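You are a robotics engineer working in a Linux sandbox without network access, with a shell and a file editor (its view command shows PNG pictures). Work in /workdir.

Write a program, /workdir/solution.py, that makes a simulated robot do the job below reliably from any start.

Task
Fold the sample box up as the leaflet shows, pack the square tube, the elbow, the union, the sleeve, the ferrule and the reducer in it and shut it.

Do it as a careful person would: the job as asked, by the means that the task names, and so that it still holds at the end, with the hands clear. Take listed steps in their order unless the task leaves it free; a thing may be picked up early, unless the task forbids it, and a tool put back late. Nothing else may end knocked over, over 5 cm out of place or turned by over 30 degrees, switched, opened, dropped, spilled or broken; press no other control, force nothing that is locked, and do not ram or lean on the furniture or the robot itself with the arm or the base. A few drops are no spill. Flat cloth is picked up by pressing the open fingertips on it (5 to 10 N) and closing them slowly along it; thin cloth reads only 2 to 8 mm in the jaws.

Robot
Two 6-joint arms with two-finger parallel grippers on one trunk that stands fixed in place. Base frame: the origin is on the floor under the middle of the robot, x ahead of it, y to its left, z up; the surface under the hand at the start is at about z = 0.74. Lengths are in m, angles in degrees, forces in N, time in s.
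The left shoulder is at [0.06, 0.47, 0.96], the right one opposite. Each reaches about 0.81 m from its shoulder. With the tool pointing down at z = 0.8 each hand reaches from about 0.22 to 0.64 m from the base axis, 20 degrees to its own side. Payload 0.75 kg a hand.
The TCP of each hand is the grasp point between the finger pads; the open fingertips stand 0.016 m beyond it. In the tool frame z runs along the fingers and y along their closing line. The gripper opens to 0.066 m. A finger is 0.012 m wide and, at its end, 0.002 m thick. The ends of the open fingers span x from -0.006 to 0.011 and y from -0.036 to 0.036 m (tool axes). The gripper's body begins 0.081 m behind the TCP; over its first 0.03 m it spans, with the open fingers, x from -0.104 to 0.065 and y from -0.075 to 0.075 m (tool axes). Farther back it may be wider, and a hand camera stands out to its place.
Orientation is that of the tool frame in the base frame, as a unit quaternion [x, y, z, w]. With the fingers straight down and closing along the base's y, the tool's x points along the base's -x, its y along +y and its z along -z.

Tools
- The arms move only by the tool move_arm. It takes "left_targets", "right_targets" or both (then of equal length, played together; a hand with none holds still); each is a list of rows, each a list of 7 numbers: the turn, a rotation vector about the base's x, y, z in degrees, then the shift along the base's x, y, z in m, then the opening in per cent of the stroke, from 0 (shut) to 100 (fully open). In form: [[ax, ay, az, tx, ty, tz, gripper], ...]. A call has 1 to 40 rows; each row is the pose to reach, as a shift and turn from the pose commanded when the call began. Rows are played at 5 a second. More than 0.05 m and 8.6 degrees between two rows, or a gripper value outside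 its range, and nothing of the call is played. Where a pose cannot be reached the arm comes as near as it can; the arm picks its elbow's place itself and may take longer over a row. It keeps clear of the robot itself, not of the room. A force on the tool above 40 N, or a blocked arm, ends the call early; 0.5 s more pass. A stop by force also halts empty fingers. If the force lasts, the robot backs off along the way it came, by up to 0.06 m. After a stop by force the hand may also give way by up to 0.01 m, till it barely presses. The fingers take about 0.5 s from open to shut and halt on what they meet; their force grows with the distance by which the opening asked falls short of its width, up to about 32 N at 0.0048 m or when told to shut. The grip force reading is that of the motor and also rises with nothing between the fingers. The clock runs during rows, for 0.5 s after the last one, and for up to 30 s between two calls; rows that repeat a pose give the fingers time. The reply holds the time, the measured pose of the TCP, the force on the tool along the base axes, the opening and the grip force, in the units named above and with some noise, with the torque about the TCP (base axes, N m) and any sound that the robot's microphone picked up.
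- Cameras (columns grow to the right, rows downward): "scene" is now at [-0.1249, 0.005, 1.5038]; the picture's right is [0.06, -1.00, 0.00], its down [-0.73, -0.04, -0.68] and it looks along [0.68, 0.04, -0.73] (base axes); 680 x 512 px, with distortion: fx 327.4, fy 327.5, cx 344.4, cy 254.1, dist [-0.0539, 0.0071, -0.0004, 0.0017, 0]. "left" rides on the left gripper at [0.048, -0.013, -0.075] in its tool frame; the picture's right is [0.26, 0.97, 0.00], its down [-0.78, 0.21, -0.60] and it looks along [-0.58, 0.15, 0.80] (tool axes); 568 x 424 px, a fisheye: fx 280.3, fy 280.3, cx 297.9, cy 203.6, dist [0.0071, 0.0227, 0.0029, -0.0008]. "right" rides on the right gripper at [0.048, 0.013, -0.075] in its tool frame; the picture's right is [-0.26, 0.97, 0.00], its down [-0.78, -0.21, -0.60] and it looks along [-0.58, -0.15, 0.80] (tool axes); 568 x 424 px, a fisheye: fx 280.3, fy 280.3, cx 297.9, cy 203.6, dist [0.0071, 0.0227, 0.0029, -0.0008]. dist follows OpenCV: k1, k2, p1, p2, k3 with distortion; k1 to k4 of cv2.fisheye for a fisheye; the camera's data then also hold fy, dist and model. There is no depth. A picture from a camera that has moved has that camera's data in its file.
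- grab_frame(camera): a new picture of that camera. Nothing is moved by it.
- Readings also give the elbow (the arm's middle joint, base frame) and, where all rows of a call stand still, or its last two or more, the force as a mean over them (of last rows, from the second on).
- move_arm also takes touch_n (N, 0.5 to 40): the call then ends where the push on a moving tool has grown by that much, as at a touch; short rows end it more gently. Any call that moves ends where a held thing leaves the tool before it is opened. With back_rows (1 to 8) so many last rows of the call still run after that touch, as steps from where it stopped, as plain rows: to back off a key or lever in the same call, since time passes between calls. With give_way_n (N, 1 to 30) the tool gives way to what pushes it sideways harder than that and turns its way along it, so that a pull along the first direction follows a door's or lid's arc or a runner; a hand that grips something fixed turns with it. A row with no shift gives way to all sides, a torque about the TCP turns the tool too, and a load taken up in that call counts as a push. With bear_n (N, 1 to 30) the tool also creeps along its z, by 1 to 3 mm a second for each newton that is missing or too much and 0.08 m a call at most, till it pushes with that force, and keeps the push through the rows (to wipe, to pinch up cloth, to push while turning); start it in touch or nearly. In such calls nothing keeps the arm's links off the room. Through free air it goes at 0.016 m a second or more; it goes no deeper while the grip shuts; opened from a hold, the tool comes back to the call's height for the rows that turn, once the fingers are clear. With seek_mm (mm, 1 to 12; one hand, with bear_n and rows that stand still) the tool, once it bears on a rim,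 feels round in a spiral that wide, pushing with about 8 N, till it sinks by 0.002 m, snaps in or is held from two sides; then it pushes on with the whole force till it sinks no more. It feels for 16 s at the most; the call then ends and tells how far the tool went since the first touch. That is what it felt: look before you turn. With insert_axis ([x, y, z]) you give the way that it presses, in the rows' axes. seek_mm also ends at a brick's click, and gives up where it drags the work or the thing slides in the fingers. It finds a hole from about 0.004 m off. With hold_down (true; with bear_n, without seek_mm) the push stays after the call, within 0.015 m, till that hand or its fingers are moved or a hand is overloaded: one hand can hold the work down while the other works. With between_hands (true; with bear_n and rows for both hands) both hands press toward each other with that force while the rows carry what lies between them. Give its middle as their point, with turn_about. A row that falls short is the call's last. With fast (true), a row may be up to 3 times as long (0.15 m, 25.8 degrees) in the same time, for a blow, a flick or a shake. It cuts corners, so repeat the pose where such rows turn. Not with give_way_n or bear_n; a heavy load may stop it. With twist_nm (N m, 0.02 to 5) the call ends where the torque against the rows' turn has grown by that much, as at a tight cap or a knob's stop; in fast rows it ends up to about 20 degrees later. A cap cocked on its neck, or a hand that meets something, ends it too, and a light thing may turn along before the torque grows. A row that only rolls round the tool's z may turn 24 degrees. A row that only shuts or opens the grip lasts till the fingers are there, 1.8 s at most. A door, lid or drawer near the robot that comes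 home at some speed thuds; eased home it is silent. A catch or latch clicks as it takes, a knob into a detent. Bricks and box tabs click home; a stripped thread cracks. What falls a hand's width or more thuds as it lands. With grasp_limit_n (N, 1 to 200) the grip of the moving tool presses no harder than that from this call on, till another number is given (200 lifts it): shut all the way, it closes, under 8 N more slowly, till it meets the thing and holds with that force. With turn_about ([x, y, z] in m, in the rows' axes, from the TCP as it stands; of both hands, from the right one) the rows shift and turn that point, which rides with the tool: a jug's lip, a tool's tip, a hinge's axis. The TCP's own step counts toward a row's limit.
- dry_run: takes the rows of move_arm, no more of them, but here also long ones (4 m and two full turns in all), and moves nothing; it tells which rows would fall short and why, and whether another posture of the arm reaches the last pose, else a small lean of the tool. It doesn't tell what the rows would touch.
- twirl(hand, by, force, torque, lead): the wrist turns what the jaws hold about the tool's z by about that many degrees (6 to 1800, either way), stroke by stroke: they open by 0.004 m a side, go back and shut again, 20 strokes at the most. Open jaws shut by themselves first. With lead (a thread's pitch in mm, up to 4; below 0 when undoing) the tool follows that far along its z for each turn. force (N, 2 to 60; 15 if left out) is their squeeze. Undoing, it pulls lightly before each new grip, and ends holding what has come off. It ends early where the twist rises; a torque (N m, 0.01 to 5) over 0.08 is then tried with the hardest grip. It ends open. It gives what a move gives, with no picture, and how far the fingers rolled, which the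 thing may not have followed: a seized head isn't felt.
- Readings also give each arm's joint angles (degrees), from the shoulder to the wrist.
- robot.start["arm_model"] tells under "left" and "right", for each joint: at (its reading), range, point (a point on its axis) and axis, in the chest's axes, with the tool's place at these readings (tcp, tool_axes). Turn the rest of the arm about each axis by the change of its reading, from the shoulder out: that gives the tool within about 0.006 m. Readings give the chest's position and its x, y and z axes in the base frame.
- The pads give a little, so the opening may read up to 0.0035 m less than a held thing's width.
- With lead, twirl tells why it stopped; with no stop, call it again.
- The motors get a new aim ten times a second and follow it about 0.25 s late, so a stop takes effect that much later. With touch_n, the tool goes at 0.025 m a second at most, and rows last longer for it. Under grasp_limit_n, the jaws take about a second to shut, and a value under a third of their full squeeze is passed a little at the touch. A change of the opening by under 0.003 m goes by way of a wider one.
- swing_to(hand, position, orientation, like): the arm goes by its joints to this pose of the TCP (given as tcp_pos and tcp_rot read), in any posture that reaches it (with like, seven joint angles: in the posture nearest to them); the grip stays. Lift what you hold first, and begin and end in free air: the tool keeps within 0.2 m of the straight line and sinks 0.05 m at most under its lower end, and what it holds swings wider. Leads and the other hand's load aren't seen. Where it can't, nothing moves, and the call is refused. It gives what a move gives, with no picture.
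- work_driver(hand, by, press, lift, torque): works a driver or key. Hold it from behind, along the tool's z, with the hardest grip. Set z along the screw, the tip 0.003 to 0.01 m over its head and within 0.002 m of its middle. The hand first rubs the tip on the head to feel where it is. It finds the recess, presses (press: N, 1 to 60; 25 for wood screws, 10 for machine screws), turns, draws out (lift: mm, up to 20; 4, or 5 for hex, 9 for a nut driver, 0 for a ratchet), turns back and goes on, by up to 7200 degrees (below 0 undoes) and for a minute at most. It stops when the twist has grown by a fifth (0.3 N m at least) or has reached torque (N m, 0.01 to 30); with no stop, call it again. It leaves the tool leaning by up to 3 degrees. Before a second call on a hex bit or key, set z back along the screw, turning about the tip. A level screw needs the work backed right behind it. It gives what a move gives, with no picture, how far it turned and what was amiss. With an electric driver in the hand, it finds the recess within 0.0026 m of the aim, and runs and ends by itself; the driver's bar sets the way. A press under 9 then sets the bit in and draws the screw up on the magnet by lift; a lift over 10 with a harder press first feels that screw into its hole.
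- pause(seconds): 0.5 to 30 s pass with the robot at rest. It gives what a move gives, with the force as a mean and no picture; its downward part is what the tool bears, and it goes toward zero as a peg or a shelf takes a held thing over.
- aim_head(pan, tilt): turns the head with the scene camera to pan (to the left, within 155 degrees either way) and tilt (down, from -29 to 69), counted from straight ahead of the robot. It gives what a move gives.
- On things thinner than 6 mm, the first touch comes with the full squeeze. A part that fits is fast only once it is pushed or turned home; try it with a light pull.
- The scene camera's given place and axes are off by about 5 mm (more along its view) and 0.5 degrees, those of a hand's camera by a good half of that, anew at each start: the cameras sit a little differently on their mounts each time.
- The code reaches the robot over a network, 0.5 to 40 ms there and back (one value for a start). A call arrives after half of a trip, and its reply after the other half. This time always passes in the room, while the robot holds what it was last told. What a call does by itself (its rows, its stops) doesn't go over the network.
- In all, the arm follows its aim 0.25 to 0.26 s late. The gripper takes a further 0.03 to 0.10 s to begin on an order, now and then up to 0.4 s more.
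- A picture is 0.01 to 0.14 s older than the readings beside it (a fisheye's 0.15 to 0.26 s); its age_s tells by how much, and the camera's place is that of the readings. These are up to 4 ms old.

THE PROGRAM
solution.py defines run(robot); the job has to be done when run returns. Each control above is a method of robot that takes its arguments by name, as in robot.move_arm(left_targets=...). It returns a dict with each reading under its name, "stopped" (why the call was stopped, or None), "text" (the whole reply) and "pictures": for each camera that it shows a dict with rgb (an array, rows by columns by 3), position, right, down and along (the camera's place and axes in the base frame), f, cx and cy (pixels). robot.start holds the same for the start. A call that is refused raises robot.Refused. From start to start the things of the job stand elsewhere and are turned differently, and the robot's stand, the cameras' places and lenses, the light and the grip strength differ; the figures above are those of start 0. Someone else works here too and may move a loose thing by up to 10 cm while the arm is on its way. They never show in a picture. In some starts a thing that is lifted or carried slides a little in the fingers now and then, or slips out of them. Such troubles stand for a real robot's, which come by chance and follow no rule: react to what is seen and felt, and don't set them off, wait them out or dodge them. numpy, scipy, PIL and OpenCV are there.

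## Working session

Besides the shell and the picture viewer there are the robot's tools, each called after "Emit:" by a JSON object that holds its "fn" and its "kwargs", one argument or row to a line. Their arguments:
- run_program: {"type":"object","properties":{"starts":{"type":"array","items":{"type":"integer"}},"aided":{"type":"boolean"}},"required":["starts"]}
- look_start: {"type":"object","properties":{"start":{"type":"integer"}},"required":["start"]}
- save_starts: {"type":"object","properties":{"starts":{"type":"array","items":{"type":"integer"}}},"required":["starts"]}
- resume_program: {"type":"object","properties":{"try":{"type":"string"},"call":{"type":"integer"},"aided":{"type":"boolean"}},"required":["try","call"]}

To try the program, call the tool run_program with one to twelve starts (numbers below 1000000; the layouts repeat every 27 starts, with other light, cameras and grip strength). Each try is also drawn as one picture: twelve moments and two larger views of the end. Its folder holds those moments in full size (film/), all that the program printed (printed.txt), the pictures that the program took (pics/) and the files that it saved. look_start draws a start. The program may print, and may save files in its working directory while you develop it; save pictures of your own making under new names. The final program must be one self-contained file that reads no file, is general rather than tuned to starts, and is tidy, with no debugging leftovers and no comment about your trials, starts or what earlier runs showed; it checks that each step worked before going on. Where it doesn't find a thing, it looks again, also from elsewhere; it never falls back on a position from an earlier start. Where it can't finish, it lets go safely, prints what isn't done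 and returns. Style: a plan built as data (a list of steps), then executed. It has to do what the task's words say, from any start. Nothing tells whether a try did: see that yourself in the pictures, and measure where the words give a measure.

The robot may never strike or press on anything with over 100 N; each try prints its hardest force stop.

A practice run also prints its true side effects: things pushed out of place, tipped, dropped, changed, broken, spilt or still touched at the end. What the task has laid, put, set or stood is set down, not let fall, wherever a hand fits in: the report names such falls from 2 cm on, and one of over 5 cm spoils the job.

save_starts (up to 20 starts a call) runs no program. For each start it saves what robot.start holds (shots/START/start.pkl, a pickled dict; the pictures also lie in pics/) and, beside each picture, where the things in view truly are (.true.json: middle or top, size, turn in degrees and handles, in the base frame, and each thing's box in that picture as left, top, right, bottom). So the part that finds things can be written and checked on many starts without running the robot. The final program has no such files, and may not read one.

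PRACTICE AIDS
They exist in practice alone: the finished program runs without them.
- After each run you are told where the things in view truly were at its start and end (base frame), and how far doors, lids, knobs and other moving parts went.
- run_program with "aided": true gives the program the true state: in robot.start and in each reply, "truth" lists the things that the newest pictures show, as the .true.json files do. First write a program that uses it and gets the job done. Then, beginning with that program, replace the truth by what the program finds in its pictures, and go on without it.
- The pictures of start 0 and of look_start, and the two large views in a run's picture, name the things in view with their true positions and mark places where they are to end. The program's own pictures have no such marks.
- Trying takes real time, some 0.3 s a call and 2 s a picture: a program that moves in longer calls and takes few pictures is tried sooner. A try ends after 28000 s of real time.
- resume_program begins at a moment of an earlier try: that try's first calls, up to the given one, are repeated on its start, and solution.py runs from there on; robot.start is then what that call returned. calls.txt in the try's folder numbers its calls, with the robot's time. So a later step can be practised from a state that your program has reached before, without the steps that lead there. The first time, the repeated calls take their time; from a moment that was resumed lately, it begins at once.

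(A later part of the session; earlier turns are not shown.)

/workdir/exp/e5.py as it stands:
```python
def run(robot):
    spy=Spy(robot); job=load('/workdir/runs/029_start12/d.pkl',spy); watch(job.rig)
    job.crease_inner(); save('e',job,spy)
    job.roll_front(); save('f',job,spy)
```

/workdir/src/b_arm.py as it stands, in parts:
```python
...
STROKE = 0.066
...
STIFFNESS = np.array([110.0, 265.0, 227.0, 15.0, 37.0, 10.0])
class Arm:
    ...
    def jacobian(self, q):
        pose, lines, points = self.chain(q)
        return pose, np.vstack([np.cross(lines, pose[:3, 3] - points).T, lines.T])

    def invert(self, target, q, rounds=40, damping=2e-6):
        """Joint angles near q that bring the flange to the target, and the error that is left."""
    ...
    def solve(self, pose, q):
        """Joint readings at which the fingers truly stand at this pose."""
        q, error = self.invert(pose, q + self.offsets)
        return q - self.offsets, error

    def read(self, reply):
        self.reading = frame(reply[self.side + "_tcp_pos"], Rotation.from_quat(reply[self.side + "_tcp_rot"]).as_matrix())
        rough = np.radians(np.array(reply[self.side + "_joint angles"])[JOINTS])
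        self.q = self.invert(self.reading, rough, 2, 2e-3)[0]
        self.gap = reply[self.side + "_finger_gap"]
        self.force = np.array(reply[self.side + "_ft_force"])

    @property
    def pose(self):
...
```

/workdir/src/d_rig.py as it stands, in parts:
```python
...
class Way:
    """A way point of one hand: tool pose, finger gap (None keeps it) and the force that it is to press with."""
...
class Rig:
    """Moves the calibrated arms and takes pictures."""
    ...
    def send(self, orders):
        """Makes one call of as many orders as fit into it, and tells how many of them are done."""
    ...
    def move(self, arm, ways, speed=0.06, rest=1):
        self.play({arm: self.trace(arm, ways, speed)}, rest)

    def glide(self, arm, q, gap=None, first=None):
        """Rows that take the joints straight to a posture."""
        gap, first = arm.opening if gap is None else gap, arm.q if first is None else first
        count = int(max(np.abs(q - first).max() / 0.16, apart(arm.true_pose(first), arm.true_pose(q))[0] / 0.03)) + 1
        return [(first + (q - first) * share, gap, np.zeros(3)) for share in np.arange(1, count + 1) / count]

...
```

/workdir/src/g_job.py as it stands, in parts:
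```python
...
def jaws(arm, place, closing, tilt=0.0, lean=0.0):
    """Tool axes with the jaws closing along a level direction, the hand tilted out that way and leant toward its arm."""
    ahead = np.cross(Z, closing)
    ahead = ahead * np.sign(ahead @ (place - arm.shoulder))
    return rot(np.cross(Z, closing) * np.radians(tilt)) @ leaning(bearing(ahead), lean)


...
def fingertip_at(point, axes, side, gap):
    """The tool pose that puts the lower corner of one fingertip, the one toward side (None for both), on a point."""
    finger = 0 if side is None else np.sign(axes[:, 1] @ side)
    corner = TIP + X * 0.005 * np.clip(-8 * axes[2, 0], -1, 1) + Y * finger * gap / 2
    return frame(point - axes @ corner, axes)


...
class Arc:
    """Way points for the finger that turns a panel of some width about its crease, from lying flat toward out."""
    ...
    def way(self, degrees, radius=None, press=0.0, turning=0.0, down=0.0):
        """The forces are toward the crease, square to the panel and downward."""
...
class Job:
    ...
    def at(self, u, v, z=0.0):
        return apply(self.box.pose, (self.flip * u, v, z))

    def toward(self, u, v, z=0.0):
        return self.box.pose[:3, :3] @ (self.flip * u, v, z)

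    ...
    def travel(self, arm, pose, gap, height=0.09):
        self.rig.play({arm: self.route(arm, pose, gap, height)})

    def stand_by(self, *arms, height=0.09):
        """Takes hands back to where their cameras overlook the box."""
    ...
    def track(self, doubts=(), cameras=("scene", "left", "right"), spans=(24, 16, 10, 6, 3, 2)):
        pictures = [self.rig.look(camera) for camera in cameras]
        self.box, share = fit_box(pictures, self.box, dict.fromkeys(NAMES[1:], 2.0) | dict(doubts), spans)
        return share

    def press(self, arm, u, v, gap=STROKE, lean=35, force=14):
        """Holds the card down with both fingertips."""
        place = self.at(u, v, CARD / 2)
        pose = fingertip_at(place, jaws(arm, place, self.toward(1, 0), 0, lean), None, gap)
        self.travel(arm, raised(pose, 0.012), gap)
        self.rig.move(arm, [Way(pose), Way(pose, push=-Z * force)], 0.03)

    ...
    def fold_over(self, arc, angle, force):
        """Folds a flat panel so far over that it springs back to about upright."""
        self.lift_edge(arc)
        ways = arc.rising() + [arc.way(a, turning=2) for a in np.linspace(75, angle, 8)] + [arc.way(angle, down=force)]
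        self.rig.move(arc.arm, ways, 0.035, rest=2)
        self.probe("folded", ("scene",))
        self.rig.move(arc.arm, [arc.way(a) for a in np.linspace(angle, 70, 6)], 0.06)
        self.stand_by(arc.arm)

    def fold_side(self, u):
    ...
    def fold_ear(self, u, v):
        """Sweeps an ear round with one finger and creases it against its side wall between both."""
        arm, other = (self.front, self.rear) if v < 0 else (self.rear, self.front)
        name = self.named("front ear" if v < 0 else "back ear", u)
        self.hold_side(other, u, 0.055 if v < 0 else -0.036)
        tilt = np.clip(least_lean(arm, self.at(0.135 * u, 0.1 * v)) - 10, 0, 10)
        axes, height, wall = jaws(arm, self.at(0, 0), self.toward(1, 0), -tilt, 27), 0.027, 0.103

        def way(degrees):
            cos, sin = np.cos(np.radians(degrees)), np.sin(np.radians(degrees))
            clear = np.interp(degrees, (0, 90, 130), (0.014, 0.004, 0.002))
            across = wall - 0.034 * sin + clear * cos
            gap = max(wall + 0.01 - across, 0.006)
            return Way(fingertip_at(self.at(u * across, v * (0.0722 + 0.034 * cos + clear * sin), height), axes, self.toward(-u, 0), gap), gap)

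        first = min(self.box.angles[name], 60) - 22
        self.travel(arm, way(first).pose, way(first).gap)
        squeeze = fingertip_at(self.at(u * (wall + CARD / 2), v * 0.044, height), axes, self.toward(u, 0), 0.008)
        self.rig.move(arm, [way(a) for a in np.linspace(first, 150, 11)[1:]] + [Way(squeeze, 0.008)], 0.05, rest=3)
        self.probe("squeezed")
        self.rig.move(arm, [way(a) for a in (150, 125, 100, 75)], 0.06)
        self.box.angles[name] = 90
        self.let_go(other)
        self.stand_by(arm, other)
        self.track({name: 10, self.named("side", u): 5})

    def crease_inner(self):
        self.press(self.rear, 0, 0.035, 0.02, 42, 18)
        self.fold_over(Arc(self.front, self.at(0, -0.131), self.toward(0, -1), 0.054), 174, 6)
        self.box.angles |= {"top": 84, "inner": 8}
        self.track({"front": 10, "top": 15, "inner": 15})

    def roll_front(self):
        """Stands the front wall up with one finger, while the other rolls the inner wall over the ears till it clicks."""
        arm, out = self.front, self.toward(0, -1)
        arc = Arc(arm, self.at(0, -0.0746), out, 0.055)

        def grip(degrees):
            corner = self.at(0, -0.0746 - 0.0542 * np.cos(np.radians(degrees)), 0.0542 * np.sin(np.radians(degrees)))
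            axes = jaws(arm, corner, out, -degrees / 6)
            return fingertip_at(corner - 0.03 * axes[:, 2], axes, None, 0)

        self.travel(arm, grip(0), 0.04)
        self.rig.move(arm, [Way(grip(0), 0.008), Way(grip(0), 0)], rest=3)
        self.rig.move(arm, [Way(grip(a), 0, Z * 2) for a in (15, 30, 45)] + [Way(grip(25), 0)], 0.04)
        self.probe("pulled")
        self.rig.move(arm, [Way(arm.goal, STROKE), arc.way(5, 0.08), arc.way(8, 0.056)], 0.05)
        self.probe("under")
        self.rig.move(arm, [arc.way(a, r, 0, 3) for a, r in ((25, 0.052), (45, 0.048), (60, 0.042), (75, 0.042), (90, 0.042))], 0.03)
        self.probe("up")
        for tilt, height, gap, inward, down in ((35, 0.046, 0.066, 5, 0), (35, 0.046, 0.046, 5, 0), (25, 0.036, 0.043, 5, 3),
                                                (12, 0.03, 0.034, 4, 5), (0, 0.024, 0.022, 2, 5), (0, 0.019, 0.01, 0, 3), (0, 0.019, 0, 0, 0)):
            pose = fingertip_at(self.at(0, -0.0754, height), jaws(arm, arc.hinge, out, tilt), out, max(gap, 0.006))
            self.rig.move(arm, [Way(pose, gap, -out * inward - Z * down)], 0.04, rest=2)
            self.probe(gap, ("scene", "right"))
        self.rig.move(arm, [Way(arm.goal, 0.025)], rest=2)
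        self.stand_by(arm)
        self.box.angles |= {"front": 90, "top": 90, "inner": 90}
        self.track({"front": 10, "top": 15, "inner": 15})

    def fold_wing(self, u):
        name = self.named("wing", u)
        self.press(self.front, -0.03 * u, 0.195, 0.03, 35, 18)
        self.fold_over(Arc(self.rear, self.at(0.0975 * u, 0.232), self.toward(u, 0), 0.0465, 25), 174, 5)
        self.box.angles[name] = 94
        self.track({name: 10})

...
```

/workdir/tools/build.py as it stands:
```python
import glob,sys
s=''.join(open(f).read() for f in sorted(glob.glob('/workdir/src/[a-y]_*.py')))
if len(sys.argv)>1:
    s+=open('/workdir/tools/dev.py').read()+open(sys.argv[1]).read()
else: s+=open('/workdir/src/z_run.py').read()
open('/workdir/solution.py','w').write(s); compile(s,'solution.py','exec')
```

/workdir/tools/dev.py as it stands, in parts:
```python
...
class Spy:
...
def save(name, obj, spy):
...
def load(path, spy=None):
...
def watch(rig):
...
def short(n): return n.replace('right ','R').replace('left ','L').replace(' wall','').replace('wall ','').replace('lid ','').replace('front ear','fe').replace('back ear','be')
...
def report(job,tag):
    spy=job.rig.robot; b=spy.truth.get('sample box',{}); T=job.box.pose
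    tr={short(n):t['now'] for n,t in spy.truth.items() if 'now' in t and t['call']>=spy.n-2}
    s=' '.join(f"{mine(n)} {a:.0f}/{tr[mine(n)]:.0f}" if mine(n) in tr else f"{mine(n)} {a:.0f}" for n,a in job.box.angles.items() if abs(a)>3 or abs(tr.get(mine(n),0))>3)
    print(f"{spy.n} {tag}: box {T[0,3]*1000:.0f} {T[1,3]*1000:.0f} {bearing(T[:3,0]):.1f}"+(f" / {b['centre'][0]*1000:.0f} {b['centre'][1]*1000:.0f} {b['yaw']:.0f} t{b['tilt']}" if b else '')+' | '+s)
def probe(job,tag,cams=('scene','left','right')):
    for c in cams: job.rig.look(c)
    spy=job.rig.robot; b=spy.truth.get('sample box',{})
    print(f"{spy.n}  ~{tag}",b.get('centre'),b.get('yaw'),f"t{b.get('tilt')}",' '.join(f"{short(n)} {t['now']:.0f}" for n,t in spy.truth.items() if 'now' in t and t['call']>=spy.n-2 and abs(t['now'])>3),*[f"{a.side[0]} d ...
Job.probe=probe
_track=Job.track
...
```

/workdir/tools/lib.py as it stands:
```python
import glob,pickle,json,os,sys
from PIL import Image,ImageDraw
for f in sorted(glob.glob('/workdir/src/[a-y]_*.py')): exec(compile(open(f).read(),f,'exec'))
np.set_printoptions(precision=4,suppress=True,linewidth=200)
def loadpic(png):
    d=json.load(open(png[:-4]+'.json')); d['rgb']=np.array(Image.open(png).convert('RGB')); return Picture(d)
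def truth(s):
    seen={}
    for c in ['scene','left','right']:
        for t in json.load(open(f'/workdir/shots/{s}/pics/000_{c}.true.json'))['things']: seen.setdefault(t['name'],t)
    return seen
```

View /tmp/m.png

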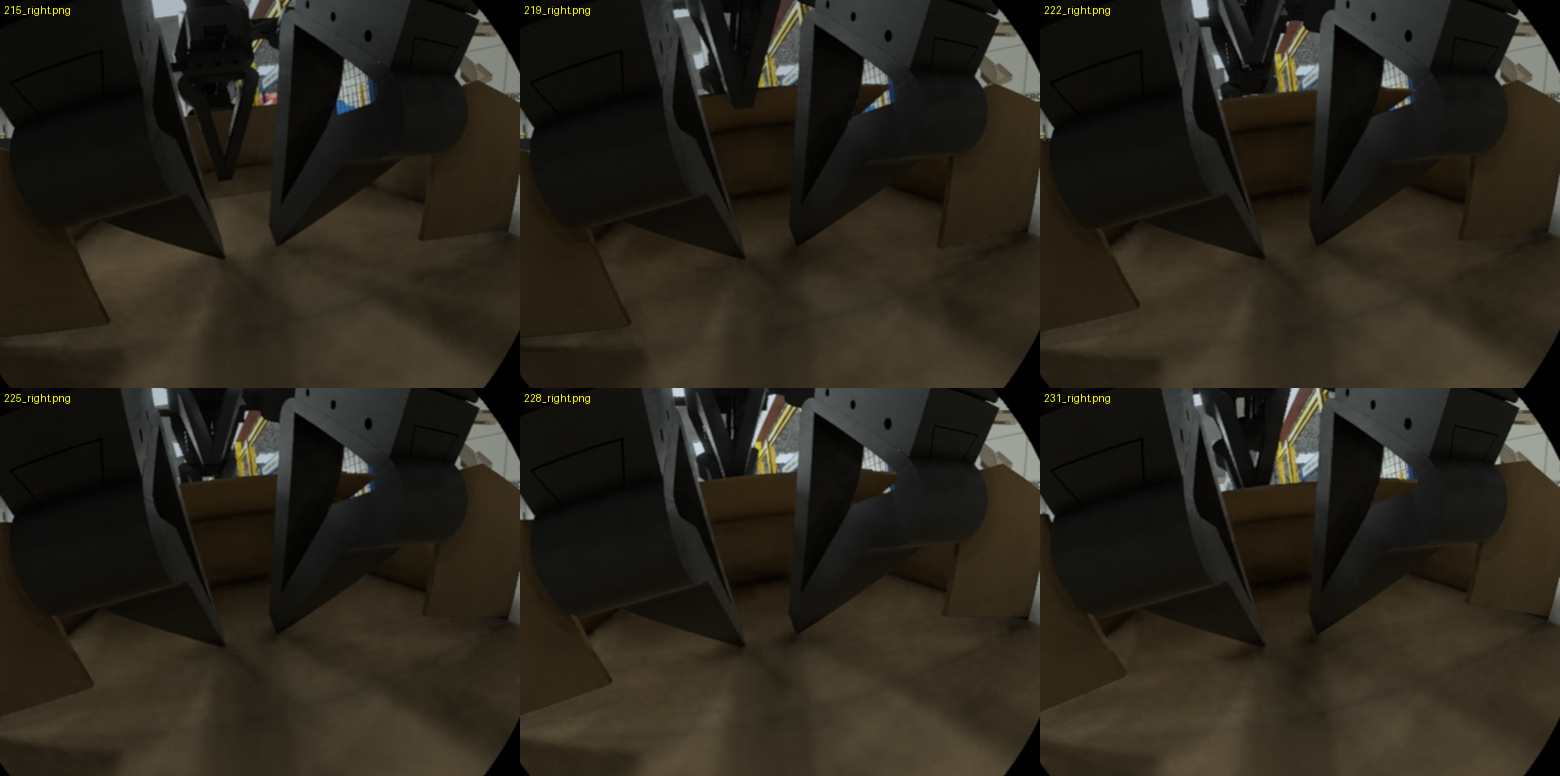

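```bash
cd /workdir && python3 - <<'EOF'
p='src/g_job.py'; s=open(p).read()
a=s.index('    def crease_inner'); b=s.index('    def fold_wing')
new='''    def crease_inner(self):
        self.press(self.rear, 0, 0.045, 0.02, 42, 18)
        self.fold_over(Arc(self.front, self.at(0, -0.131), self.toward(0, -1), 0.054), 174, 6)
        self.box.angles |= {"top": 70, "inner": 4}
        self.track({"front": 10, "top": 15, "inner": 5})

    def roll_front(self):
        """Stands the front wall up with one finger, while the other rolls the inner wall over the ears till it clicks."""
        arm, out, u = self.front, self.toward(0, -1), 0.03
        arc = Arc(arm, self.at(u, -0.0746), out, 0.055)

        def grip(degrees):
            corner = self.at(u, -0.0746 - 0.0542 * np.cos(np.radians(degrees)), 0.0542 * np.sin(np.radians(degrees)))
            axes = jaws(arm, corner, out, -degrees / 6)
            return fingertip_at(corner - 0.03 * axes[:, 2], axes, None, 0)

        def span(outer, inner, down=0.0):
            """Puts the fingertips on two places, each given as distance inside the wall's crease and height."""
            across = np.subtract(inner, outer)
            axes, gap = jaws(arm, arc.hinge, out, np.degrees(np.arctan2(across[1], across[0]))), np.linalg.norm(across)
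            return Way(fingertip_at(self.at(u, outer[0] - 0.0746, outer[1]), axes, out, gap), gap, -Z * down)

        self.travel(arm, grip(0), 0.04)
        self.rig.move(arm, [Way(grip(0), 0.008), Way(grip(0), 0)], rest=3)
        self.rig.move(arm, [Way(grip(a), 0, Z * 2) for a in (15, 30, 45)] + [Way(grip(25), 0)], 0.04)
        self.rig.move(arm, [Way(arm.goal, STROKE), arc.way(5, 0.08), arc.way(8, 0.056)], 0.05)
        self.rig.move(arm, [arc.way(a, r, 0, 2) for a, r in ((25, 0.052), (45, 0.048), (60, 0.042))], 0.03)
        self.probe("up")
        for outer, inner, down in (((-0.02, 0.036), (0.034, 0.074), 0), ((-0.006, 0.038), (0.046, 0.078), 0), ((-0.005, 0.035), (0.046, 0.056), 2),
                                   ((-0.004, 0.029), (0.038, 0.037), 3), ((-0.003, 0.024), (0.023, 0.025), 2), ((-0.001, 0.02), (0.008, 0.02), 0)):
            self.rig.move(arm, [span(outer, inner, down)], 0.03, rest=2)
            self.probe(inner, ("scene", "right"))
        self.rig.move(arm, [Way(arm.goal, 0)], rest=3)
        self.probe("shut", ("scene", "right"))
        self.rig.move(arm, [Way(arm.goal, 0.025)], rest=2)
        self.stand_by(arm)
        self.box.angles |= {"front": 90, "top": 90, "inner": 90}
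        self.track({"front": 10, "top": 15, "inner": 15})

'''
s=s[:a]+new+s[b:]
s=s.replace('''        self.probe("folded", ("scene",))\n''','').replace('''        self.probe("squeezed")\n''','')
open(p,'w').write(s)
EOF
python3 tools/build.py exp/e5.py
```

```text
(no output)
```

Emit:
{"fn": "resume_program", "kwargs": {
  "try": "runs/029_start12",
  "call": 152,
  "aided": true
}}

```text
start 12: the program crashed; ended at 286 s after 48 calls; force stops 1, the hardest at 40 N; side effects: sample box is still touched; picture: runs/032_start12/film.png
truly, at the start (base frame, m): sample box middle [0.409, 0.037, 0.741], turned -180.0 degrees; square tube middle [0.642, 0.426, 0.75], turned 44.0 degrees; sample box inside top [0.409, 0.036, 0.742], turned -180.0 degrees; elbow middle [0.422, 0.386, 0.752], turned -74.0 degrees; union middle [0.674, 0.343, 0.755], turned -92.0 degrees; sleeve middle [0.631, -0.371, 0.75], turned 3.0 degrees; ferrule middle [0.408, -0.326, 0.751], turned -142.0 degrees; reducer middle [0.309, -0.344, 0.755], turned -159.0 degrees; sample box inner wall middle [0.408, 0.198, 0.741], turned to -0.0 degrees (shut 90.0, open 0.0); sample box wall top middle [0.408, 0.169, 0.741], turned to -0.0 degrees (shut 90.0, open 0.0); sample box front wall middle [0.408, 0.139, 0.741], turned to -0.0 degrees (shut 90.0, open 0.0); sample box right lid wing middle [0.292, -0.167, 0.741], turned to 0.0 degrees (shut 90.0, open 0.0); sample box right front ear middle [0.281, 0.138, 0.741], turned to -0.0 degrees (shut 90.0, open 0.0); sample box right back ear middle [0.282, -0.064, 0.741], turned to 0.0 degrees (shut 90.0, open 0.0); sample box lid middle [0.41, -0.162, 0.741], turned to 0.0 degrees (shut 90.0, open 0.0); sample box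 back wall middle [0.41, -0.064, 0.741], turned to -0.0 degrees (shut 90.0, open 0.0)
truly, at the end (base frame, m): sample box middle [0.399, 0.01, 0.741], turned -178.0 degrees; sample box inside top [0.399, 0.009, 0.742], turned -178.0 degrees; elbow middle [0.422, 0.386, 0.752], turned -74.0 degrees; sleeve middle [0.631, -0.371, 0.75], turned 3.0 degrees; ferrule middle [0.405, -0.337, 0.751], turned -128.0 degrees; reducer middle [0.309, -0.344, 0.755], turned -159.0 degrees; sample box inner wall middle [0.396, 0.106, 0.802], turned to 61.6 degrees (shut 90.0, open 0.0); sample box back wall middle [0.403, -0.092, 0.741], turned to 0.9 degrees (shut 90.0, open 0.0); sample box left front ear middle [0.473, 0.085, 0.772], turned to 88.8 degrees (shut 90.0, open 0.0); sample box wall top middle [0.395, 0.124, 0.781], turned to 28.9 degrees (shut 90.0, open 0.0); sample box front wall middle [0.396, 0.104, 0.76], turned to 43.9 degrees (shut 90.0, open 0.0); sample box right back ear middle [0.328, -0.064, 0.769], turned to 91.4 degrees (shut 90.0, open 0.0); sample box left back ear middle [0.478, -0.059, 0.772], turned to 91.1 degrees (shut 90.0, open 0.0); sample box left side middle [0.504, 0.014, 0.768], turned to 81.5 degrees (shut 90.0, open 0.0); sample box right side middle [0.297, 0.006, 0.768], turned to 86.4 degrees (shut 90.0, open 0.0); sample box right front ear middle [0.323, 0.079, 0.77], turned to 90.8 degrees (shut 90.0, open 0.0)
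truly, parts that move: sample box inner wall turns from 90 (shut) to 0 (open) degrees: -0 at the start, -0 to 108.6 on the way, 61.6 at the end; sample box wall top turns from 90 (shut) to 0 (open) degrees: -0 at the start, -0 to 157.7 on the way, 28.9 at the end; sample box front wall turns from 90 (shut) to 0 (open) degrees: -0 at the start, -0.1 to 80.4 on the way, 43.9 at the end; sample box right lid wing turns from 90 (shut) to 0 (open) degrees: 0 at the start, 0 to 0.2 on the way, 0.2 at the end; sample box right front ear turns from 90 (shut) to 0 (open) degrees: -0 at the start, -0 to 101.4 on the way, 90.8 at the end; sample box right back ear turns from 90 (shut) to 0 (open) degrees: 0 at the start, 0 to 91.8 on the way, 91.4 at the end; sample box lid turns from 90 (shut) to 0 (open) degrees: 0 at the start, -1.2 to 0 on the way, -1.2 at the end; sample box back wall turns from 90 (shut) to 0 (open) degrees: -0 at the start, -0.1 to 0.9 on the way, 0.9 at the end
r d[-1, -4, 1] F[-1, 3, 24] g20
180  ~(0.034, 0.074) [0.403, 0.007, 0.741] 180.0 t0 Rbe 92 Lbe 91 Rside 85 Lside 81 Rfe 91 Lfe 92 front 57 top 70 l d[1, 2, -2] F[11, -8, -7] g66 r d[-1, -4, 1] F[-1, 2, 25] g20
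183  ~(0.046, 0.078) [0.403, 0.007, 0.741] 180.0 t0 Rbe 92 Lbe 91 Rside 85 Lside 81 Lfe 92 front 76 top 70 l d[2, 2, -1] F[-10, 10, 4] g66 r d[-1, -4, 0] F[-2, 1, 24] g20
186  ~(0.046, 0.056) [0.403, 0.007, 0.741] 179.0 t0 Rbe 92 Lbe 91 Rside 86 Lside 84 front 70 inner 5 top 92 l d[2, 6, 1] F[-12, 14, 9] g58 r d[-1, -4, 0] F[-1, 3, 25] g20
189  ~(0.038, 0.037) [0.404, 0.007, 0.741] 179.0 t0 Rbe 92 Lbe 91 Rside 90 Lside 90 front 72 inner 24 top 84 l d[2, 1, 8] F[-11, 13, 12] g56 r d[-1, -4, 0] F[-1, 2, 24] g20
192  ~(0.023, 0.025) [0.404, 0.007, 0.741] 179.0 t0 Rbe 92 Lbe 91 Rside 92 Lside 90 front 79 inner 94 top 17 l d[2, -7, 14] F[-8, 8, 14] g51 r d[-1, -4, 0] F[-1, 2, 25] g20
195  ~(0.008, 0.02) [0.404, 0.007, 0.741] 179.0 t0 Rbe 92 Lbe 91 Rside 92 Lside 90 front 80 inner 108 l d[2, -14, 18] F[-7, 5, 12] g50 r d[-1, -4, 0] F[-1, 1, 24] g20
198  ~shut [0.404, 0.007, 0.741] 179.0 t0 Rbe 92 Lbe 91 Rside 92 Lside 90 front 80 inner 108 l d[2, -14, 18] F[-6, 4, 11] g50 r d[-1, -4, 0] F[-1, 2, 24] g20
  [200 move_arm t=285.8] stopped in row 6 (right hand): the force ['stopped in row 6 (right hand): the force on the tool passed its limit at 40 N (the readings are from after the stop); the commanded pose is now the measured one']
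Traceback (most recent call last):
  File "solution.py", line 1108, in run
    job.roll_front(); save('f',job,spy)
    ~~~~~~~~~~~~~~^^
  File "solution.py", line 983, in roll_front
    self.stand_by(arm)
    ~~~~~~~~~~~~~^^^^^
  File "solution.py", line 819, in stand_by
    self.rig.play(tracks, rest=2)
    ~~~~~~~~~~~~~^^^^^^^^^^^^^^^^
  File "solution.py", line 1077, in checked
    return play(self,tracks,rest,**k)
  File "solution.py", line 596, in play
    orders = orders[self.send(orders):]
                    ~~~~~~~~~^^^^^^^^
  File "solution.py", line 624, in send
    raise Halted(str(reply["stopped"] or "a pose was out of reach"))
<run_path>.Halted: stopped in row 6 (right hand): the force on the tool passed its limit at 40 N (the readings are from after the stop); the commanded pose is now the measured one
```

```bash
cd /workdir && python3 - <<'EOF'
p='src/d_rig.py'; s=open(p).read()
s=s.replace('''    def glide(self''','''    def steer(self, arm, ways, speed=0.04, most=7.0):
        """Takes way points one call at a time, each time pushing harder against what held the hand off the last one."""
        extra = np.zeros(3)
        for way in ways:
            self.move(arm, [Way(way.pose, way.gap, way.push + extra)], speed)
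            reach = arm.jacobian(arm.q)[1][:3]
            extra += 0.7 * np.linalg.solve(reach / STIFFNESS @ reach.T, (arm.goal - arm.pose)[:3, 3])
            extra *= min(1, most / np.linalg.norm(extra))
            if self.spy_on: self.spy_on(extra)

    def glide(self''')
open(p,'w').write(s)
p='src/g_job.py'; s=open(p).read()
a=s.index('        self.probe("up")'); b=s.index('        self.rig.move(arm, [Way(arm.goal, 0)], rest=3)')
new='''        ways = [span((-0.014, 0.04), (0.026, 0.073), 1.5), span((-0.005, 0.042), (0.036, 0.074), 2), span((-0.003, 0.042), (0.037, 0.073), 2)]
        for share in np.linspace(0, 1, 9):
            down, radius = np.radians(-10 + 95 * share), 0.036 - 0.003 * share
            ways.append(span((-0.003 + 0.002 * share, max(0.041 - 0.028 * share, 0.021)),
                             (0.002 + 0.003 * share + radius * np.cos(down), 0.055 - radius * np.sin(down)), 2 - 2 * share, 2 * np.cos(down)))
        self.rig.spy_on = lambda extra: self.probe(extra, ("scene",))
        self.rig.steer(arm, ways)
'''
s=s[:a]+new+s[b:]
s=s.replace("def span(outer, inner, down=0.0):","def span(outer, inner, inward, down=0.0):").replace("axes, out, gap), gap, -Z * down)","axes, out, gap), gap, -out * inward - Z * down)")
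s=s.replace("self.rig.move(arm, [Way(arm.goal, 0.025)], rest=2)\n        self.stand_by(arm)","self.rig.move(arm, [Way(arm.goal, STROKE)], rest=2)\n        self.stand_by(arm)")
open(p,'w').write(s)
p='tools/dev.py'; s=open(p).read()
s=s.replace("""    spy=job.rig.robot; b=spy.truth.get('sample box',{})
    print(f"{spy.n}  ~{tag}",b.get('centre'),b.get('yaw'),f"t{b.get('tilt')}",""","""    spy=job.rig.robot; b=spy.truth.get('sample box',{})
    print(f"{spy.n} ~{tag}",*[round(c*1000) for c in b.get('centre',[])[:2]],b.get('yaw'),f"t{b.get('tilt')}",""")
s=s.replace("t['call']>=spy.n-2 and abs(t['now'])>3),*[f","t['call']>spy.n-len(cams) and abs(t['now'])>3 and short(n) not in MUTE),*[f").replace("for a in job.rig.arms.values()])\nJob.probe","for a in job.rig.arms.values() if a.side[0] not in MUTE])\nJob.probe").replace("def probe(job","MUTE=set()\ndef probe(job")
open(p,'w').write(s)
EOF
cat > exp/e5.py <<'EOF'
def run(robot):
    spy=Spy(robot); job=load('/workdir/runs/032_start12/e.pkl',spy); watch(job.rig); MUTE.update({'Rbe','Lbe','r'})
    job.roll_front(); save('f',job,spy)
EOF
grep saved runs/032_start12/printed.txt; python3 tools/build.py exp/e5.py
```

```text
== saved e after call 169 t=250.9
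```

Emit:
{"fn": "resume_program", "kwargs": {
  "try": "runs/032_start12",
  "call": 169,
  "aided": true
}}

```text
start 12: the program crashed; ended at 302 s after 41 calls; force stops 0; side effects: sample box is still touched; picture: runs/033_start12/film.png
truly, at the start (base frame, m): sample box middle [0.409, 0.037, 0.741], turned -180.0 degrees; square tube middle [0.642, 0.426, 0.75], turned 44.0 degrees; sample box inside top [0.409, 0.036, 0.742], turned -180.0 degrees; elbow middle [0.422, 0.386, 0.752], turned -74.0 degrees; union middle [0.674, 0.343, 0.755], turned -92.0 degrees; sleeve middle [0.631, -0.371, 0.75], turned 3.0 degrees; ferrule middle [0.408, -0.326, 0.751], turned -142.0 degrees; reducer middle [0.309, -0.344, 0.755], turned -159.0 degrees; sample box inner wall middle [0.408, 0.198, 0.741], turned to -0.0 degrees (shut 90.0, open 0.0); sample box wall top middle [0.408, 0.169, 0.741], turned to -0.0 degrees (shut 90.0, open 0.0); sample box front wall middle [0.408, 0.139, 0.741], turned to -0.0 degrees (shut 90.0, open 0.0); sample box right lid wing middle [0.292, -0.167, 0.741], turned to 0.0 degrees (shut 90.0, open 0.0); sample box right front ear middle [0.281, 0.138, 0.741], turned to -0.0 degrees (shut 90.0, open 0.0); sample box right back ear middle [0.282, -0.064, 0.741], turned to 0.0 degrees (shut 90.0, open 0.0); sample box lid middle [0.41, -0.162, 0.741], turned to 0.0 degrees (shut 90.0, open 0.0); sample box back wall middle [0.41, -0.064, 0.741], turned to -0.0 degrees (shut 90.0, open 0.0)
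truly, at the end (base frame, m): sample box middle [0.406, 0.003, 0.741], turned 178.0 degrees; square tube middle [0.642, 0.426, 0.75], turned 44.0 degrees; sample box inside top [0.406, 0.002, 0.742], turned 178.0 degrees; elbow middle [0.422, 0.386, 0.752], turned -74.0 degrees; union middle [0.674, 0.343, 0.755], turned -92.0 degrees; sleeve middle [0.631, -0.371, 0.75], turned 3.0 degrees; ferrule middle [0.405, -0.34, 0.751], turned -127.0 degrees; reducer middle [0.309, -0.344, 0.755], turned -159.0 degrees; sample box back wall middle [0.402, -0.099, 0.741], turned to 0.2 degrees (shut 90.0, open 0.0); sample box right back ear middle [0.329, -0.065, 0.77], turned to 91.7 degrees (shut 90.0, open 0.0); sample box left back ear middle [0.481, -0.071, 0.772], turned to 91.4 degrees (shut 90.0, open 0.0); sample box inner wall middle [0.41, 0.114, 0.812], turned to -0.4 degrees (shut 90.0, open 0.0); sample box right side middle [0.303, 0.007, 0.768], turned to 85.0 degrees (shut 90.0, open 0.0); sample box left side middle [0.512, -0.001, 0.768], turned to 80.4 degrees (shut 90.0, open 0.0); sample box wall top middle [0.41, 0.114, 0.783], turned to 42.4 degrees (shut 90.0, open 0.0); sample box right front ear middle [0.335, 0.078, 0.77], turned to 90.8 degrees (shut 90.0, open 0.0)
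truly, parts that move: sample box inner wall turns from 90 (shut) to 0 (open) degrees: -0 at the start, -4.9 to 15 on the way, -0.4 at the end; sample box wall top turns from 90 (shut) to 0 (open) degrees: -0 at the start, -0 to 157.7 on the way, 42.4 at the end; sample box front wall turns from 90 (shut) to 0 (open) degrees: -0 at the start, -0.1 to 86.8 on the way, 47.7 at the end; sample box right lid wing turns from 90 (shut) to 0 (open) degrees: 0 at the start, 0 to 0.2 on the way, 0.2 at the end; sample box right front ear turns from 90 (shut) to 0 (open) degrees: -0 at the start, -0 to 101.6 on the way, 90.8 at the end; sample box right back ear turns from 90 (shut) to 0 (open) degrees: 0 at the start, 0 to 91.8 on the way, 91.7 at the end; sample box lid turns from 90 (shut) to 0 (open) degrees: 0 at the start, 0 to 0 on the way, 0 at the end; sample box back wall turns from 90 (shut) to 0 (open) degrees: -0 at the start, -0.1 to 0.5 on the way, 0.2 at the end
 92 Rside 85 Rfe 91 l d[-2, 5, -7] F[11, -3, -4] g56
  [177 move_arm t=271.6] stopped in row 3 (left hand): the held t ['stopped in row 3 (left hand): the held thing left the tool; the commanded pose is now the measured one']
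179 ~[-1.6  2.1  3.7] 405 6 179.0 t0 inner -3 top 24 front 86 Lfe 92 Rside 85 Lside 80 l d[2, -4, 1] F[0, 5, -4] g52
181 ~[-1.5  2.8  2.9] 405 6 179.0 t0 top 25 front 86 Lfe 92 Rside 85 Lside 80 l d[-1, -3, 3] F[0, 2, 1] g54
183 ~[ 1.  -0.5 -4. ] 405 6 179.0 t0 top 30 front 87 Lfe 92 Rside 85 Lside 80 l d[1, -2, 11] F[-10, 10, 2] g46
185 ~[ 1.9 -2.  -6.4] 405 6 179.0 t0 top 42 front 80 Lfe 92 Rside 85 Lside 80 l d[1, 1, 4] F[-10, 10, 2] g47
187 ~[ 1.6 -2.  -6.5] 405 6 179.0 t0 top 36 front 82 Lfe 92 Lside 80 Rfe 91 l d[1, 0, 1] F[-10, 12, 2] g40
189 ~[ 1.4 -1.8 -6.6] 405 6 179.0 t0 top 38 front 82 Lfe 92 Lside 80 Rfe 91 l d[1, -1, 2] F[-9, 11, 2] g41
191 ~[ 1.4 -2.  -6.6] 405 6 179.0 t0 top 34 front 83 Lfe 92 Lside 80 Rfe 91 l d[1, 0, 2] F[-10, 13, 3] g34
193 ~[ 1.3 -1.8 -6.6] 405 6 179.0 t0 top 28 front 84 Lfe 92 Lside 80 Rfe 91 l d[1, -1, 3] F[-10, 12, 4] g29
195 ~[ 1.3 -2.2 -6.5] 405 6 179.0 t0 top 40 front 74 Lfe 92 Rside 85 Lside 80 Rfe 91 l d[1, 2, 1] F[-3, 4, 3] g26
  [196 move_arm t=287.1] stopped in row 3 (left hand): the held t ['stopped in row 3 (left hand): the held thing left the tool; the commanded pose is now the measured one']
198 ~[ 0.8 -1.8 -6.7] 406 4 178.0 t0 top 24 front 82 Lfe 92 Rside 85 Lside 80 Rfe 91 l d[2, -1, 3] F[-5, 8, 0] g16
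200 ~[ 1.2 -2.2 -6.5] 406 4 178.0 t0 top 20 front 78 Lfe 92 Rside 85 Lside 80 Rfe 91 l d[0, 1, 3] F[7, -8, -5] g6
203 ~shut 406 3 178.0 t0 inner -5 top 10 front 83 Lfe 92 Rside 85 Lside 80 Rfe 91 l d[1, 1, 5] F[-3, 3, -5] g2
210 track 0.63: box 405 10 178.2 / 406 3 178 t0 | front 101 top 45/42 inner 12/-0 Rside 85/85 Rfe 90/91 Rbe 90/92 Lside 80/80 Lfe 96 Lbe 90/91
Traceback (most recent call last):
  File "solution.py", line 1120, in run
    job.roll_front(); save('f',job,spy)
                      ~~~~^^^^^^^^^^^^^
  File "solution.py", line 1046, in save
    pickle.dump((plain(obj), spy.n), open(f'{name}.pkl', 'wb')); rig.robot = r
    ~~~~~~~~~~~^^^^^^^^^^^^^^^^^^^^^^^^^^^^^^^^^^^^^^^^^^^^^^^^
AttributeError: Can't get local object 'Job.roll_front.<locals>.<lambda>'
```

```bash
cd /workdir && head -c 900 runs/033_start12/printed.txt; python3 - <<'EOF'
from PIL import Image
import glob
fs=sorted(glob.glob('/workdir/runs/033_start12/pics/*scene.png'))
print(fs)
W=Image.new('RGB',(4*400,2*300))
for i,f in enumerate(fs[-14:][:8]):
    W.paste(Image.open(f).crop((200,140,400,290)).resize((400,300),Image.BICUBIC),((i%4)*400,(i//4)*300))
W.save('/tmp/m.png')
EOF
```

```text
176 ~[ 0.2 -0.7  2.2] 404 7 179.0 t0 top 70 front 55 Lfe 92 Rside 85 Rfe 91 l d[-2, 5, -7] F[11, -3, -4] g56
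  [177 move_arm t=271.6] stopped in row 3 (left hand): the held t ['stopped in row 3 (left hand): the held thing left the tool; the commanded pose is now the measured one']
179 ~[-1.6  2.1  3.7] 405 6 179.0 t0 inner -3 top 24 front 86 Lfe 92 Rside 85 Lside 80 l d[2, -4, 1] F[0, 5, -4] g52
181 ~[-1.5  2.8  2.9] 405 6 179.0 t0 top 25 front 86 Lfe 92 Rside 85 Lside 80 l d[-1, -3, 3] F[0, 2, 1] g54
183 ~[ 1.  -0.5 -4. ] 405 6 179.0 t0 top 30 front 87 Lfe 92 Rside 85 Lside 80 l d[1, -2, 11] F[-10, 10, 2] g46
185 ~[ 1.9 -2.  -6.4] 405 6 179.0 t0 top 42 front 80 Lfe 92 Rside 85 Lside 80 l d[1, 1, 4] F[-10, 10, 2] g47
187 ~[ 1.6 -2.  -6.5] 405 6 179.0 t0 top 36 front 82 Lfe 92 Lside 80 Rfe 91 l d[1, 0, 1] F[-10, 12, 2] g40
189 ~[ 1.4 -1.8 -6.6] 405 6 179.0 t0 top 38 front 82 Lfe 92 Lside ['/workdir/runs/033_start12/pics/213_scene.png', '/workdir/runs/033_start12/pics/216_scene.png', '/workdir/runs/033_start12/pics/218_scene.png', '/workdir/runs/033_start12/pics/220_scene.png', '/workdir/runs/033_start12/pics/222_scene.png', '/workdir/runs/033_start12/pics/224_scene.png', '/workdir/runs/033_start12/pics/226_scene.png', '/workdir/runs/033_start12/pics/228_scene.png', '/workdir/runs/033_start12/pics/230_scene.png', '/workdir/runs/033_start12/pics/232_scene.png', '/workdir/runs/033_start12/pics/235_scene.png', '/workdir/runs/033_start12/pics/237_scene.png', '/workdir/runs/033_start12/pics/239_scene.png', '/workdir/runs/033_start12/pics/245_scene.png']
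```

View /tmp/m.png

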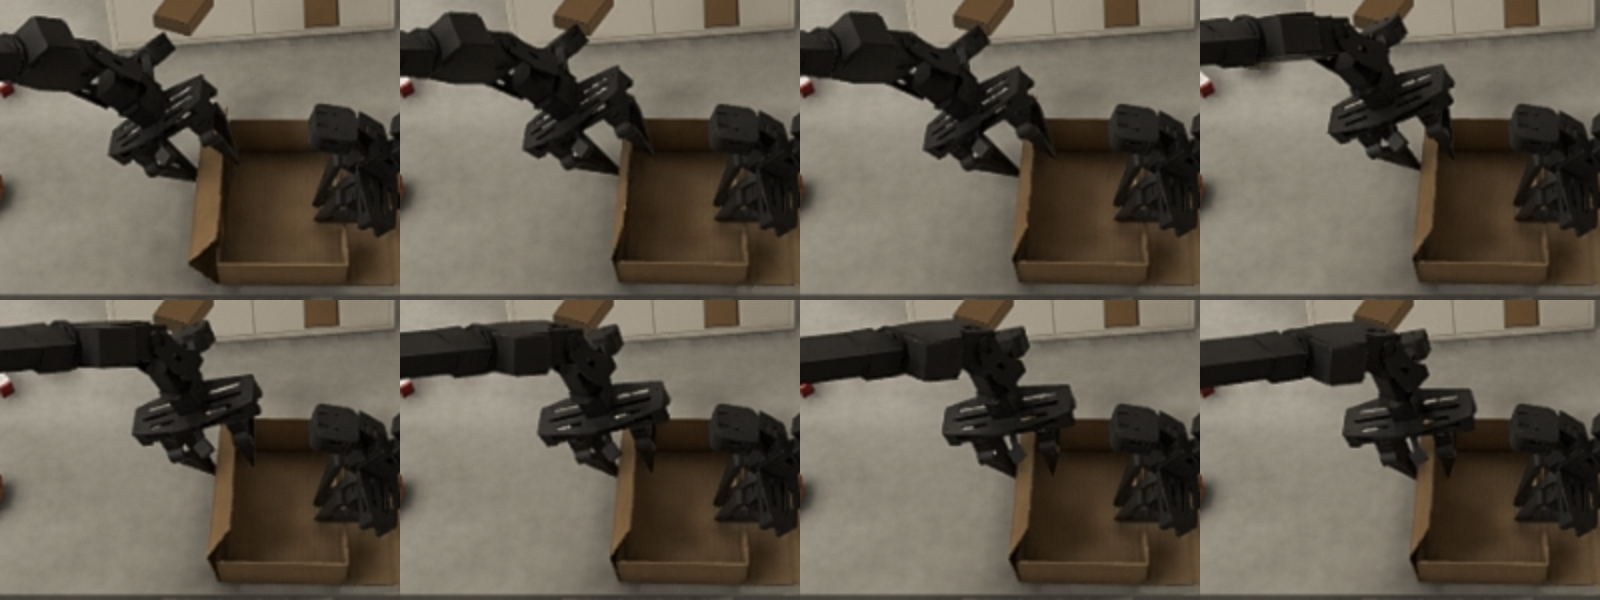

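```bash
cd /workdir && python3 - <<'EOF'
p='src/g_job.py'; s=open(p).read()
s=s.replace("ways = [span((-0.014, 0.04), (0.026, 0.073), 1.5), span((-0.005, 0.042), (0.036, 0.074), 2), span((-0.003, 0.042), (0.037, 0.073), 2)]",
"ways = [span(outer, np.add(outer, gap * 0.707), 2) for outer, gap in (((-0.016, 0.04), STROKE), ((-0.006, 0.042), STROKE), ((-0.003, 0.042), STROKE), ((-0.003, 0.042), 0.053))]")
s=s.replace('''        self.rig.spy_on = lambda extra: self.probe(extra, ("scene",))\n        self.rig.steer(arm, ways)''','''        self.rig.steer(arm, ways, spy=lambda extra: self.probe(extra, ("scene",)))''')
s=s.replace('''        self.rig.move(arc.arm, [arc.way(a) for a in np.linspace(angle, 70, 6)], 0.06)
        self.stand_by(arc.arm)
''','''        self.probe("folded", ("scene",))
        self.rig.move(arc.arm, [arc.way(a) for a in np.linspace(angle, 70, 6)], 0.06)
        self.probe("back", ("scene",))
        self.stand_by(arc.arm)
        self.probe("away", ("scene",))
''')
open(p,'w').write(s)
p='src/d_rig.py'; s=open(p).read()
s=s.replace("most=7.0):","most=7.0, spy=None):").replace("if self.spy_on: self.spy_on(extra)","if spy: spy(extra)")
open(p,'w').write(s)
EOF
cat > exp/e5.py <<'EOF'
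def run(robot):
    spy=Spy(robot); job=load('/workdir/runs/029_start12/d.pkl',spy); watch(job.rig); MUTE.update({'Rbe','Lbe','r','Rside','Lside'})
    job.crease_inner(); save('e',job,spy)
    job.roll_front(); save('f',job,spy)
EOF
python3 tools/build.py exp/e5.py
```

```text
(no output)
```

Emit:
{"fn": "resume_program", "kwargs": {
  "try": "runs/029_start12",
  "call": 152,
  "aided": true
}}

```text
start 12: the program ran to its end; ended at 299 s after 62 calls; force stops 0; side effects: sample box is still touched; picture: runs/034_start12/film.png
truly, at the start (base frame, m): sample box middle [0.409, 0.037, 0.741], turned -180.0 degrees; square tube middle [0.642, 0.426, 0.75], turned 44.0 degrees; sample box inside top [0.409, 0.036, 0.742], turned -180.0 degrees; elbow middle [0.422, 0.386, 0.752], turned -74.0 degrees; union middle [0.674, 0.343, 0.755], turned -92.0 degrees; sleeve middle [0.631, -0.371, 0.75], turned 3.0 degrees; ferrule middle [0.408, -0.326, 0.751], turned -142.0 degrees; reducer middle [0.309, -0.344, 0.755], turned -159.0 degrees; sample box inner wall middle [0.408, 0.198, 0.741], turned to -0.0 degrees (shut 90.0, open 0.0); sample box wall top middle [0.408, 0.169, 0.741], turned to -0.0 degrees (shut 90.0, open 0.0); sample box front wall middle [0.408, 0.139, 0.741], turned to -0.0 degrees (shut 90.0, open 0.0); sample box right lid wing middle [0.292, -0.167, 0.741], turned to 0.0 degrees (shut 90.0, open 0.0); sample box right front ear middle [0.281, 0.138, 0.741], turned to -0.0 degrees (shut 90.0, open 0.0); sample box right back ear middle [0.282, -0.064, 0.741], turned to 0.0 degrees (shut 90.0, open 0.0); sample box lid middle [0.41, -0.162, 0.741], turned to 0.0 degrees (shut 90.0, open 0.0); sample box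 back wall middle [0.41, -0.064, 0.741], turned to -0.0 degrees (shut 90.0, open 0.0)
truly, at the end (base frame, m): sample box middle [0.405, 0.005, 0.741], turned 179.0 degrees; square tube middle [0.642, 0.426, 0.75], turned 44.0 degrees; sample box inside top [0.405, 0.004, 0.742], turned 179.0 degrees; elbow middle [0.422, 0.386, 0.752], turned -74.0 degrees; union middle [0.674, 0.343, 0.755], turned -92.0 degrees; sleeve middle [0.631, -0.371, 0.75], turned 3.0 degrees; ferrule middle [0.405, -0.337, 0.751], turned -127.0 degrees; reducer middle [0.309, -0.344, 0.755], turned -159.0 degrees; sample box back wall middle [0.403, -0.096, 0.741], turned to 0.2 degrees (shut 90.0, open 0.0); sample box right back ear middle [0.331, -0.064, 0.768], turned to 91.6 degrees (shut 90.0, open 0.0); sample box left back ear middle [0.476, -0.068, 0.768], turned to 91.3 degrees (shut 90.0, open 0.0); sample box right side middle [0.304, 0.008, 0.768], turned to 89.9 degrees (shut 90.0, open 0.0); sample box inner wall middle [0.407, 0.069, 0.769], turned to 72.5 degrees (shut 90.0, open 0.0); sample box left side middle [0.507, 0.003, 0.768], turned to 89.5 degrees (shut 90.0, open 0.0); sample box front wall middle [0.407, 0.08, 0.768], turned to 89.2 degrees (shut 90.0, open 0.0); sample box wall top middle [0.407, 0.078, 0.795], turned to 93.0 degrees (shut 90.0, open 0.0)
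truly, parts that move: sample box inner wall turns from 90 (shut) to 0 (open) degrees: -0 at the start, -0 to 73.3 on the way, 72.5 at the end; sample box wall top turns from 90 (shut) to 0 (open) degrees: -0 at the start, -0 to 157.9 on the way, 93 at the end; sample box front wall turns from 90 (shut) to 0 (open) degrees: -0 at the start, -0.1 to 90.4 on the way, 89.2 at the end; sample box right lid wing turns from 90 (shut) to 0 (open) degrees: 0 at the start, 0 to 0.2 on the way, 0.2 at the end; sample box right front ear turns from 90 (shut) to 0 (open) degrees: -0 at the start, -0 to 100.9 on the way, 89.6 at the end; sample box right back ear turns from 90 (shut) to 0 (open) degrees: 0 at the start, 0 to 91.8 on the way, 91.6 at the end; sample box lid turns from 90 (shut) to 0 (open) degrees: 0 at the start, 0 to 0 on the way, 0 at the end; sample box back wall turns from 90 (shut) to 0 (open) degrees: -0 at the start, -0.1 to 0.9 on the way, 0.2 at the end
lift 1 6.6 7.0
165 ~folded 404 8 179.0 t0 Rfe 101 Lfe 100 inner 14 top 158 l d[-1, 1, 0] F[2, -2, 8] g24
167 ~back 404 8 179.0 t0 Rfe 91 Lfe 92 top 84 l d[1, 0, 0] F[10, -9, -4] g66
169 ~away 404 8 179.0 t0 Rfe 91 Lfe 92 l d[1, 0, 0] F[8, -8, -2] g66
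172 track 0.85: box 403 10 180.0 / 404 8 179 t0 | front 3 top 73 inner 16/2 Rside 86/85 Rfe 91/91 Rbe 91/92 Lside 81/81 Lfe 93/92 Lbe 91/91
== saved e after call 172 t=250.9
179 ~[-0.1  0.9  0.5] 403 7 180.0 t0 Rfe 91 Lfe 92 front 70 top 70 l d[-1, -2, 0] F[10, -5, -8] g66
181 ~[0.2 0.7 0.2] 403 7 180.0 t0 Lfe 92 front 81 top 70 l d[-1, 0, 0] F[-10, 10, 4] g66
183 ~[-0.   0.9  0.6] 403 7 180.0 t0 Lfe 98 front 84 top 70 l d[0, 0, -1] F[-8, 8, 4] g66
185 ~[-0.5  1.6  0.4] 403 7 180.0 t0 Lfe 100 front 87 top 69 l d[1, -2, 2] F[1, 1, 5] g53
187 ~[0.1 1.3 0.8] 403 7 180.0 t0 Lfe 100 front 83 inner 4 top 87 l d[-2, 1, -2] F[-7, 8, 3] g46
189 ~[0.5 0.7 0.5] 403 7 180.0 t0 Lfe 100 front 84 inner 5 top 94 l d[-1, 1, -1] F[-11, 10, 3] g44
191 ~[ 1.1 -0.2 -1.1] 403 7 180.0 t0 Lfe 100 front 85 inner 11 top 93 l d[0, 0, 2] F[-13, 13, 6] g42
193 ~[ 1.9 -1.2 -4.5] 403 7 180.0 t0 Lfe 101 front 87 inner 19 top 87 l d[1, -2, 6] F[-13, 14, 12] g40
195 ~[ 2.1 -1.5 -6.5] 403 7 180.0 t0 Lfe 101 front 89 inner 48 top 68 l d[1, -3, 7] F[-8, 8, 13] g37
  [196 move_arm t=283.4] stopped in row 2 (left hand): the held t ['stopped in row 2 (left hand): the held thing left the tool; the commanded pose is now the measured one']
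198 ~[ 1.3 -0.8 -3.2] 404 7 180.0 t0 Rfe 90 Lfe 90 front 89 inner 64 top 87 l d[-1, 2, -6] F[2, -1, -5] g28
200 ~[ 1.5 -1.8 -6.6] 404 7 179.0 t0 Lfe 90 front 90 inner 46 top 86 l d[5, -2, 14] F[8, -7, -6] g23
202 ~[ 1.1 -1.7 -6.7] 405 6 179.0 t0 Lfe 90 front 89 inner 49 top 89 l d[7, -3, 17] F[-9, 10, 2] g19
204 ~[ 0.9 -1.6 -6.8] 405 6 179.0 t0 Lfe 90 front 90 inner 66 top 98 l d[7, -3, 17] F[13, -9, -6] g10
207 ~shut 405 6 179.0 t1 Lfe 90 front 89 inner 73 top 92 l d[8, -3, 20] F[11, -9, -8] g9
214 track 0.81: box 404 8 179.2 / 405 5 179 t0 | front 93/89 top 101/93 inner 85/72 Rside 91/90 Rfe 89 Rbe 91/92 Lside 90/90 Lfe 91 Lbe 90/91
== saved f after call 214 t=299.2
```

```bash
cd /workdir && cat tools/kp.py | head -30; python3 - <<'EOF'
p='src/b_arm.py'; s=open(p).read()
s=s.replace('''        self.force = np.array(reply[self.side + "_ft_force"])
''','''        self.force = np.array(reply[self.side + "_ft_force"])
        self.wrench = np.r_[self.force, reply[self.side + "_ft_torque"]]
''')
open(p,'w').write(s)
p='src/g_job.py'; s=open(p).read()
for t in ('folded','back','away'): s=s.replace('        self.probe("%s", ("scene",))\n'%t,'')
open(p,'w').write(s)
EOF
cat > exp/e5.py <<'EOF'
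def run(robot):
    spy=Spy(robot); job=load('/workdir/runs/034_start12/e.pkl',spy); watch(job.rig); MUTE.update({'Rbe','Lbe','r','Rside','Lside'})
    LOG=[]; send=Rig.send
    def logged(self,orders):
        n=send(self,orders)
        LOG.append((spy.n,{s:(a.invert(a.order,a.q)[0],a.q,a.wrench) for s,a in self.arms.items()})); pickle.dump((LOG,spy.log),open('log.pkl','wb'))
        return n
    Rig.send=logged
    job.roll_front(); save('f',job,spy)
EOF
python3 tools/build.py exp/e5.py
```

```text
exec(open('/workdir/tools/lib.py').read())
import sys
run=sys.argv[1]; s=int(run.split('start')[1])
start=pickle.load(open(f'shots/{s}/start.pkl','rb'))
L=pickle.load(open(f'{run}/log.pkl','rb'))
A={k:Arm(start,k) for k in ('left','right')}
rows={k:[] for k in A}
for n,name,k,r in L:
    if name=='swing_to':
        a=A[k['hand']]; a.order=frame(k['position'],Rotation.from_quat(k['orientation']).as_matrix())
    if name=='move_arm':
        for side,a in A.items():
            if side+'_targets' in k:
                t=k[side+'_targets'][-1]; a.order=frame(a.order[:3,3]+t[3:6],rot(np.radians(t[:3]))@a.order[:3,:3])
                a.read(r); qc=a.invert(a.order,a.q)[0]
                q=np.radians(np.array(r[side+'_joint angles'])[JOINTS])
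                J=a.jacobian(a.q)[1]; tau=-J.T@np.r_[r[side+'_ft_force'],r[side+'_ft_torque']]
                rows[side].append((np.degrees(qc-q),tau,np.degrees(q)))
                if r['stopped']: a.order=a.reading.copy()
for side in A:
    e,t,q=[np.array(c) for c in zip(*rows[side])]
    if side=='left':
        for a,b in zip(e,t): print(a.round(2),b.round(2))
    for j in range(6):
        p=np.polyfit(e[:,j],t[:,j],1); print(side,j,'kp Nm/rad',round(p[0]*57.3),'zero at',(-p[1]/p[0]).round(2),'res',np.std(t[:,j]-np.polyval(p,e[:,j])).round(2))
```

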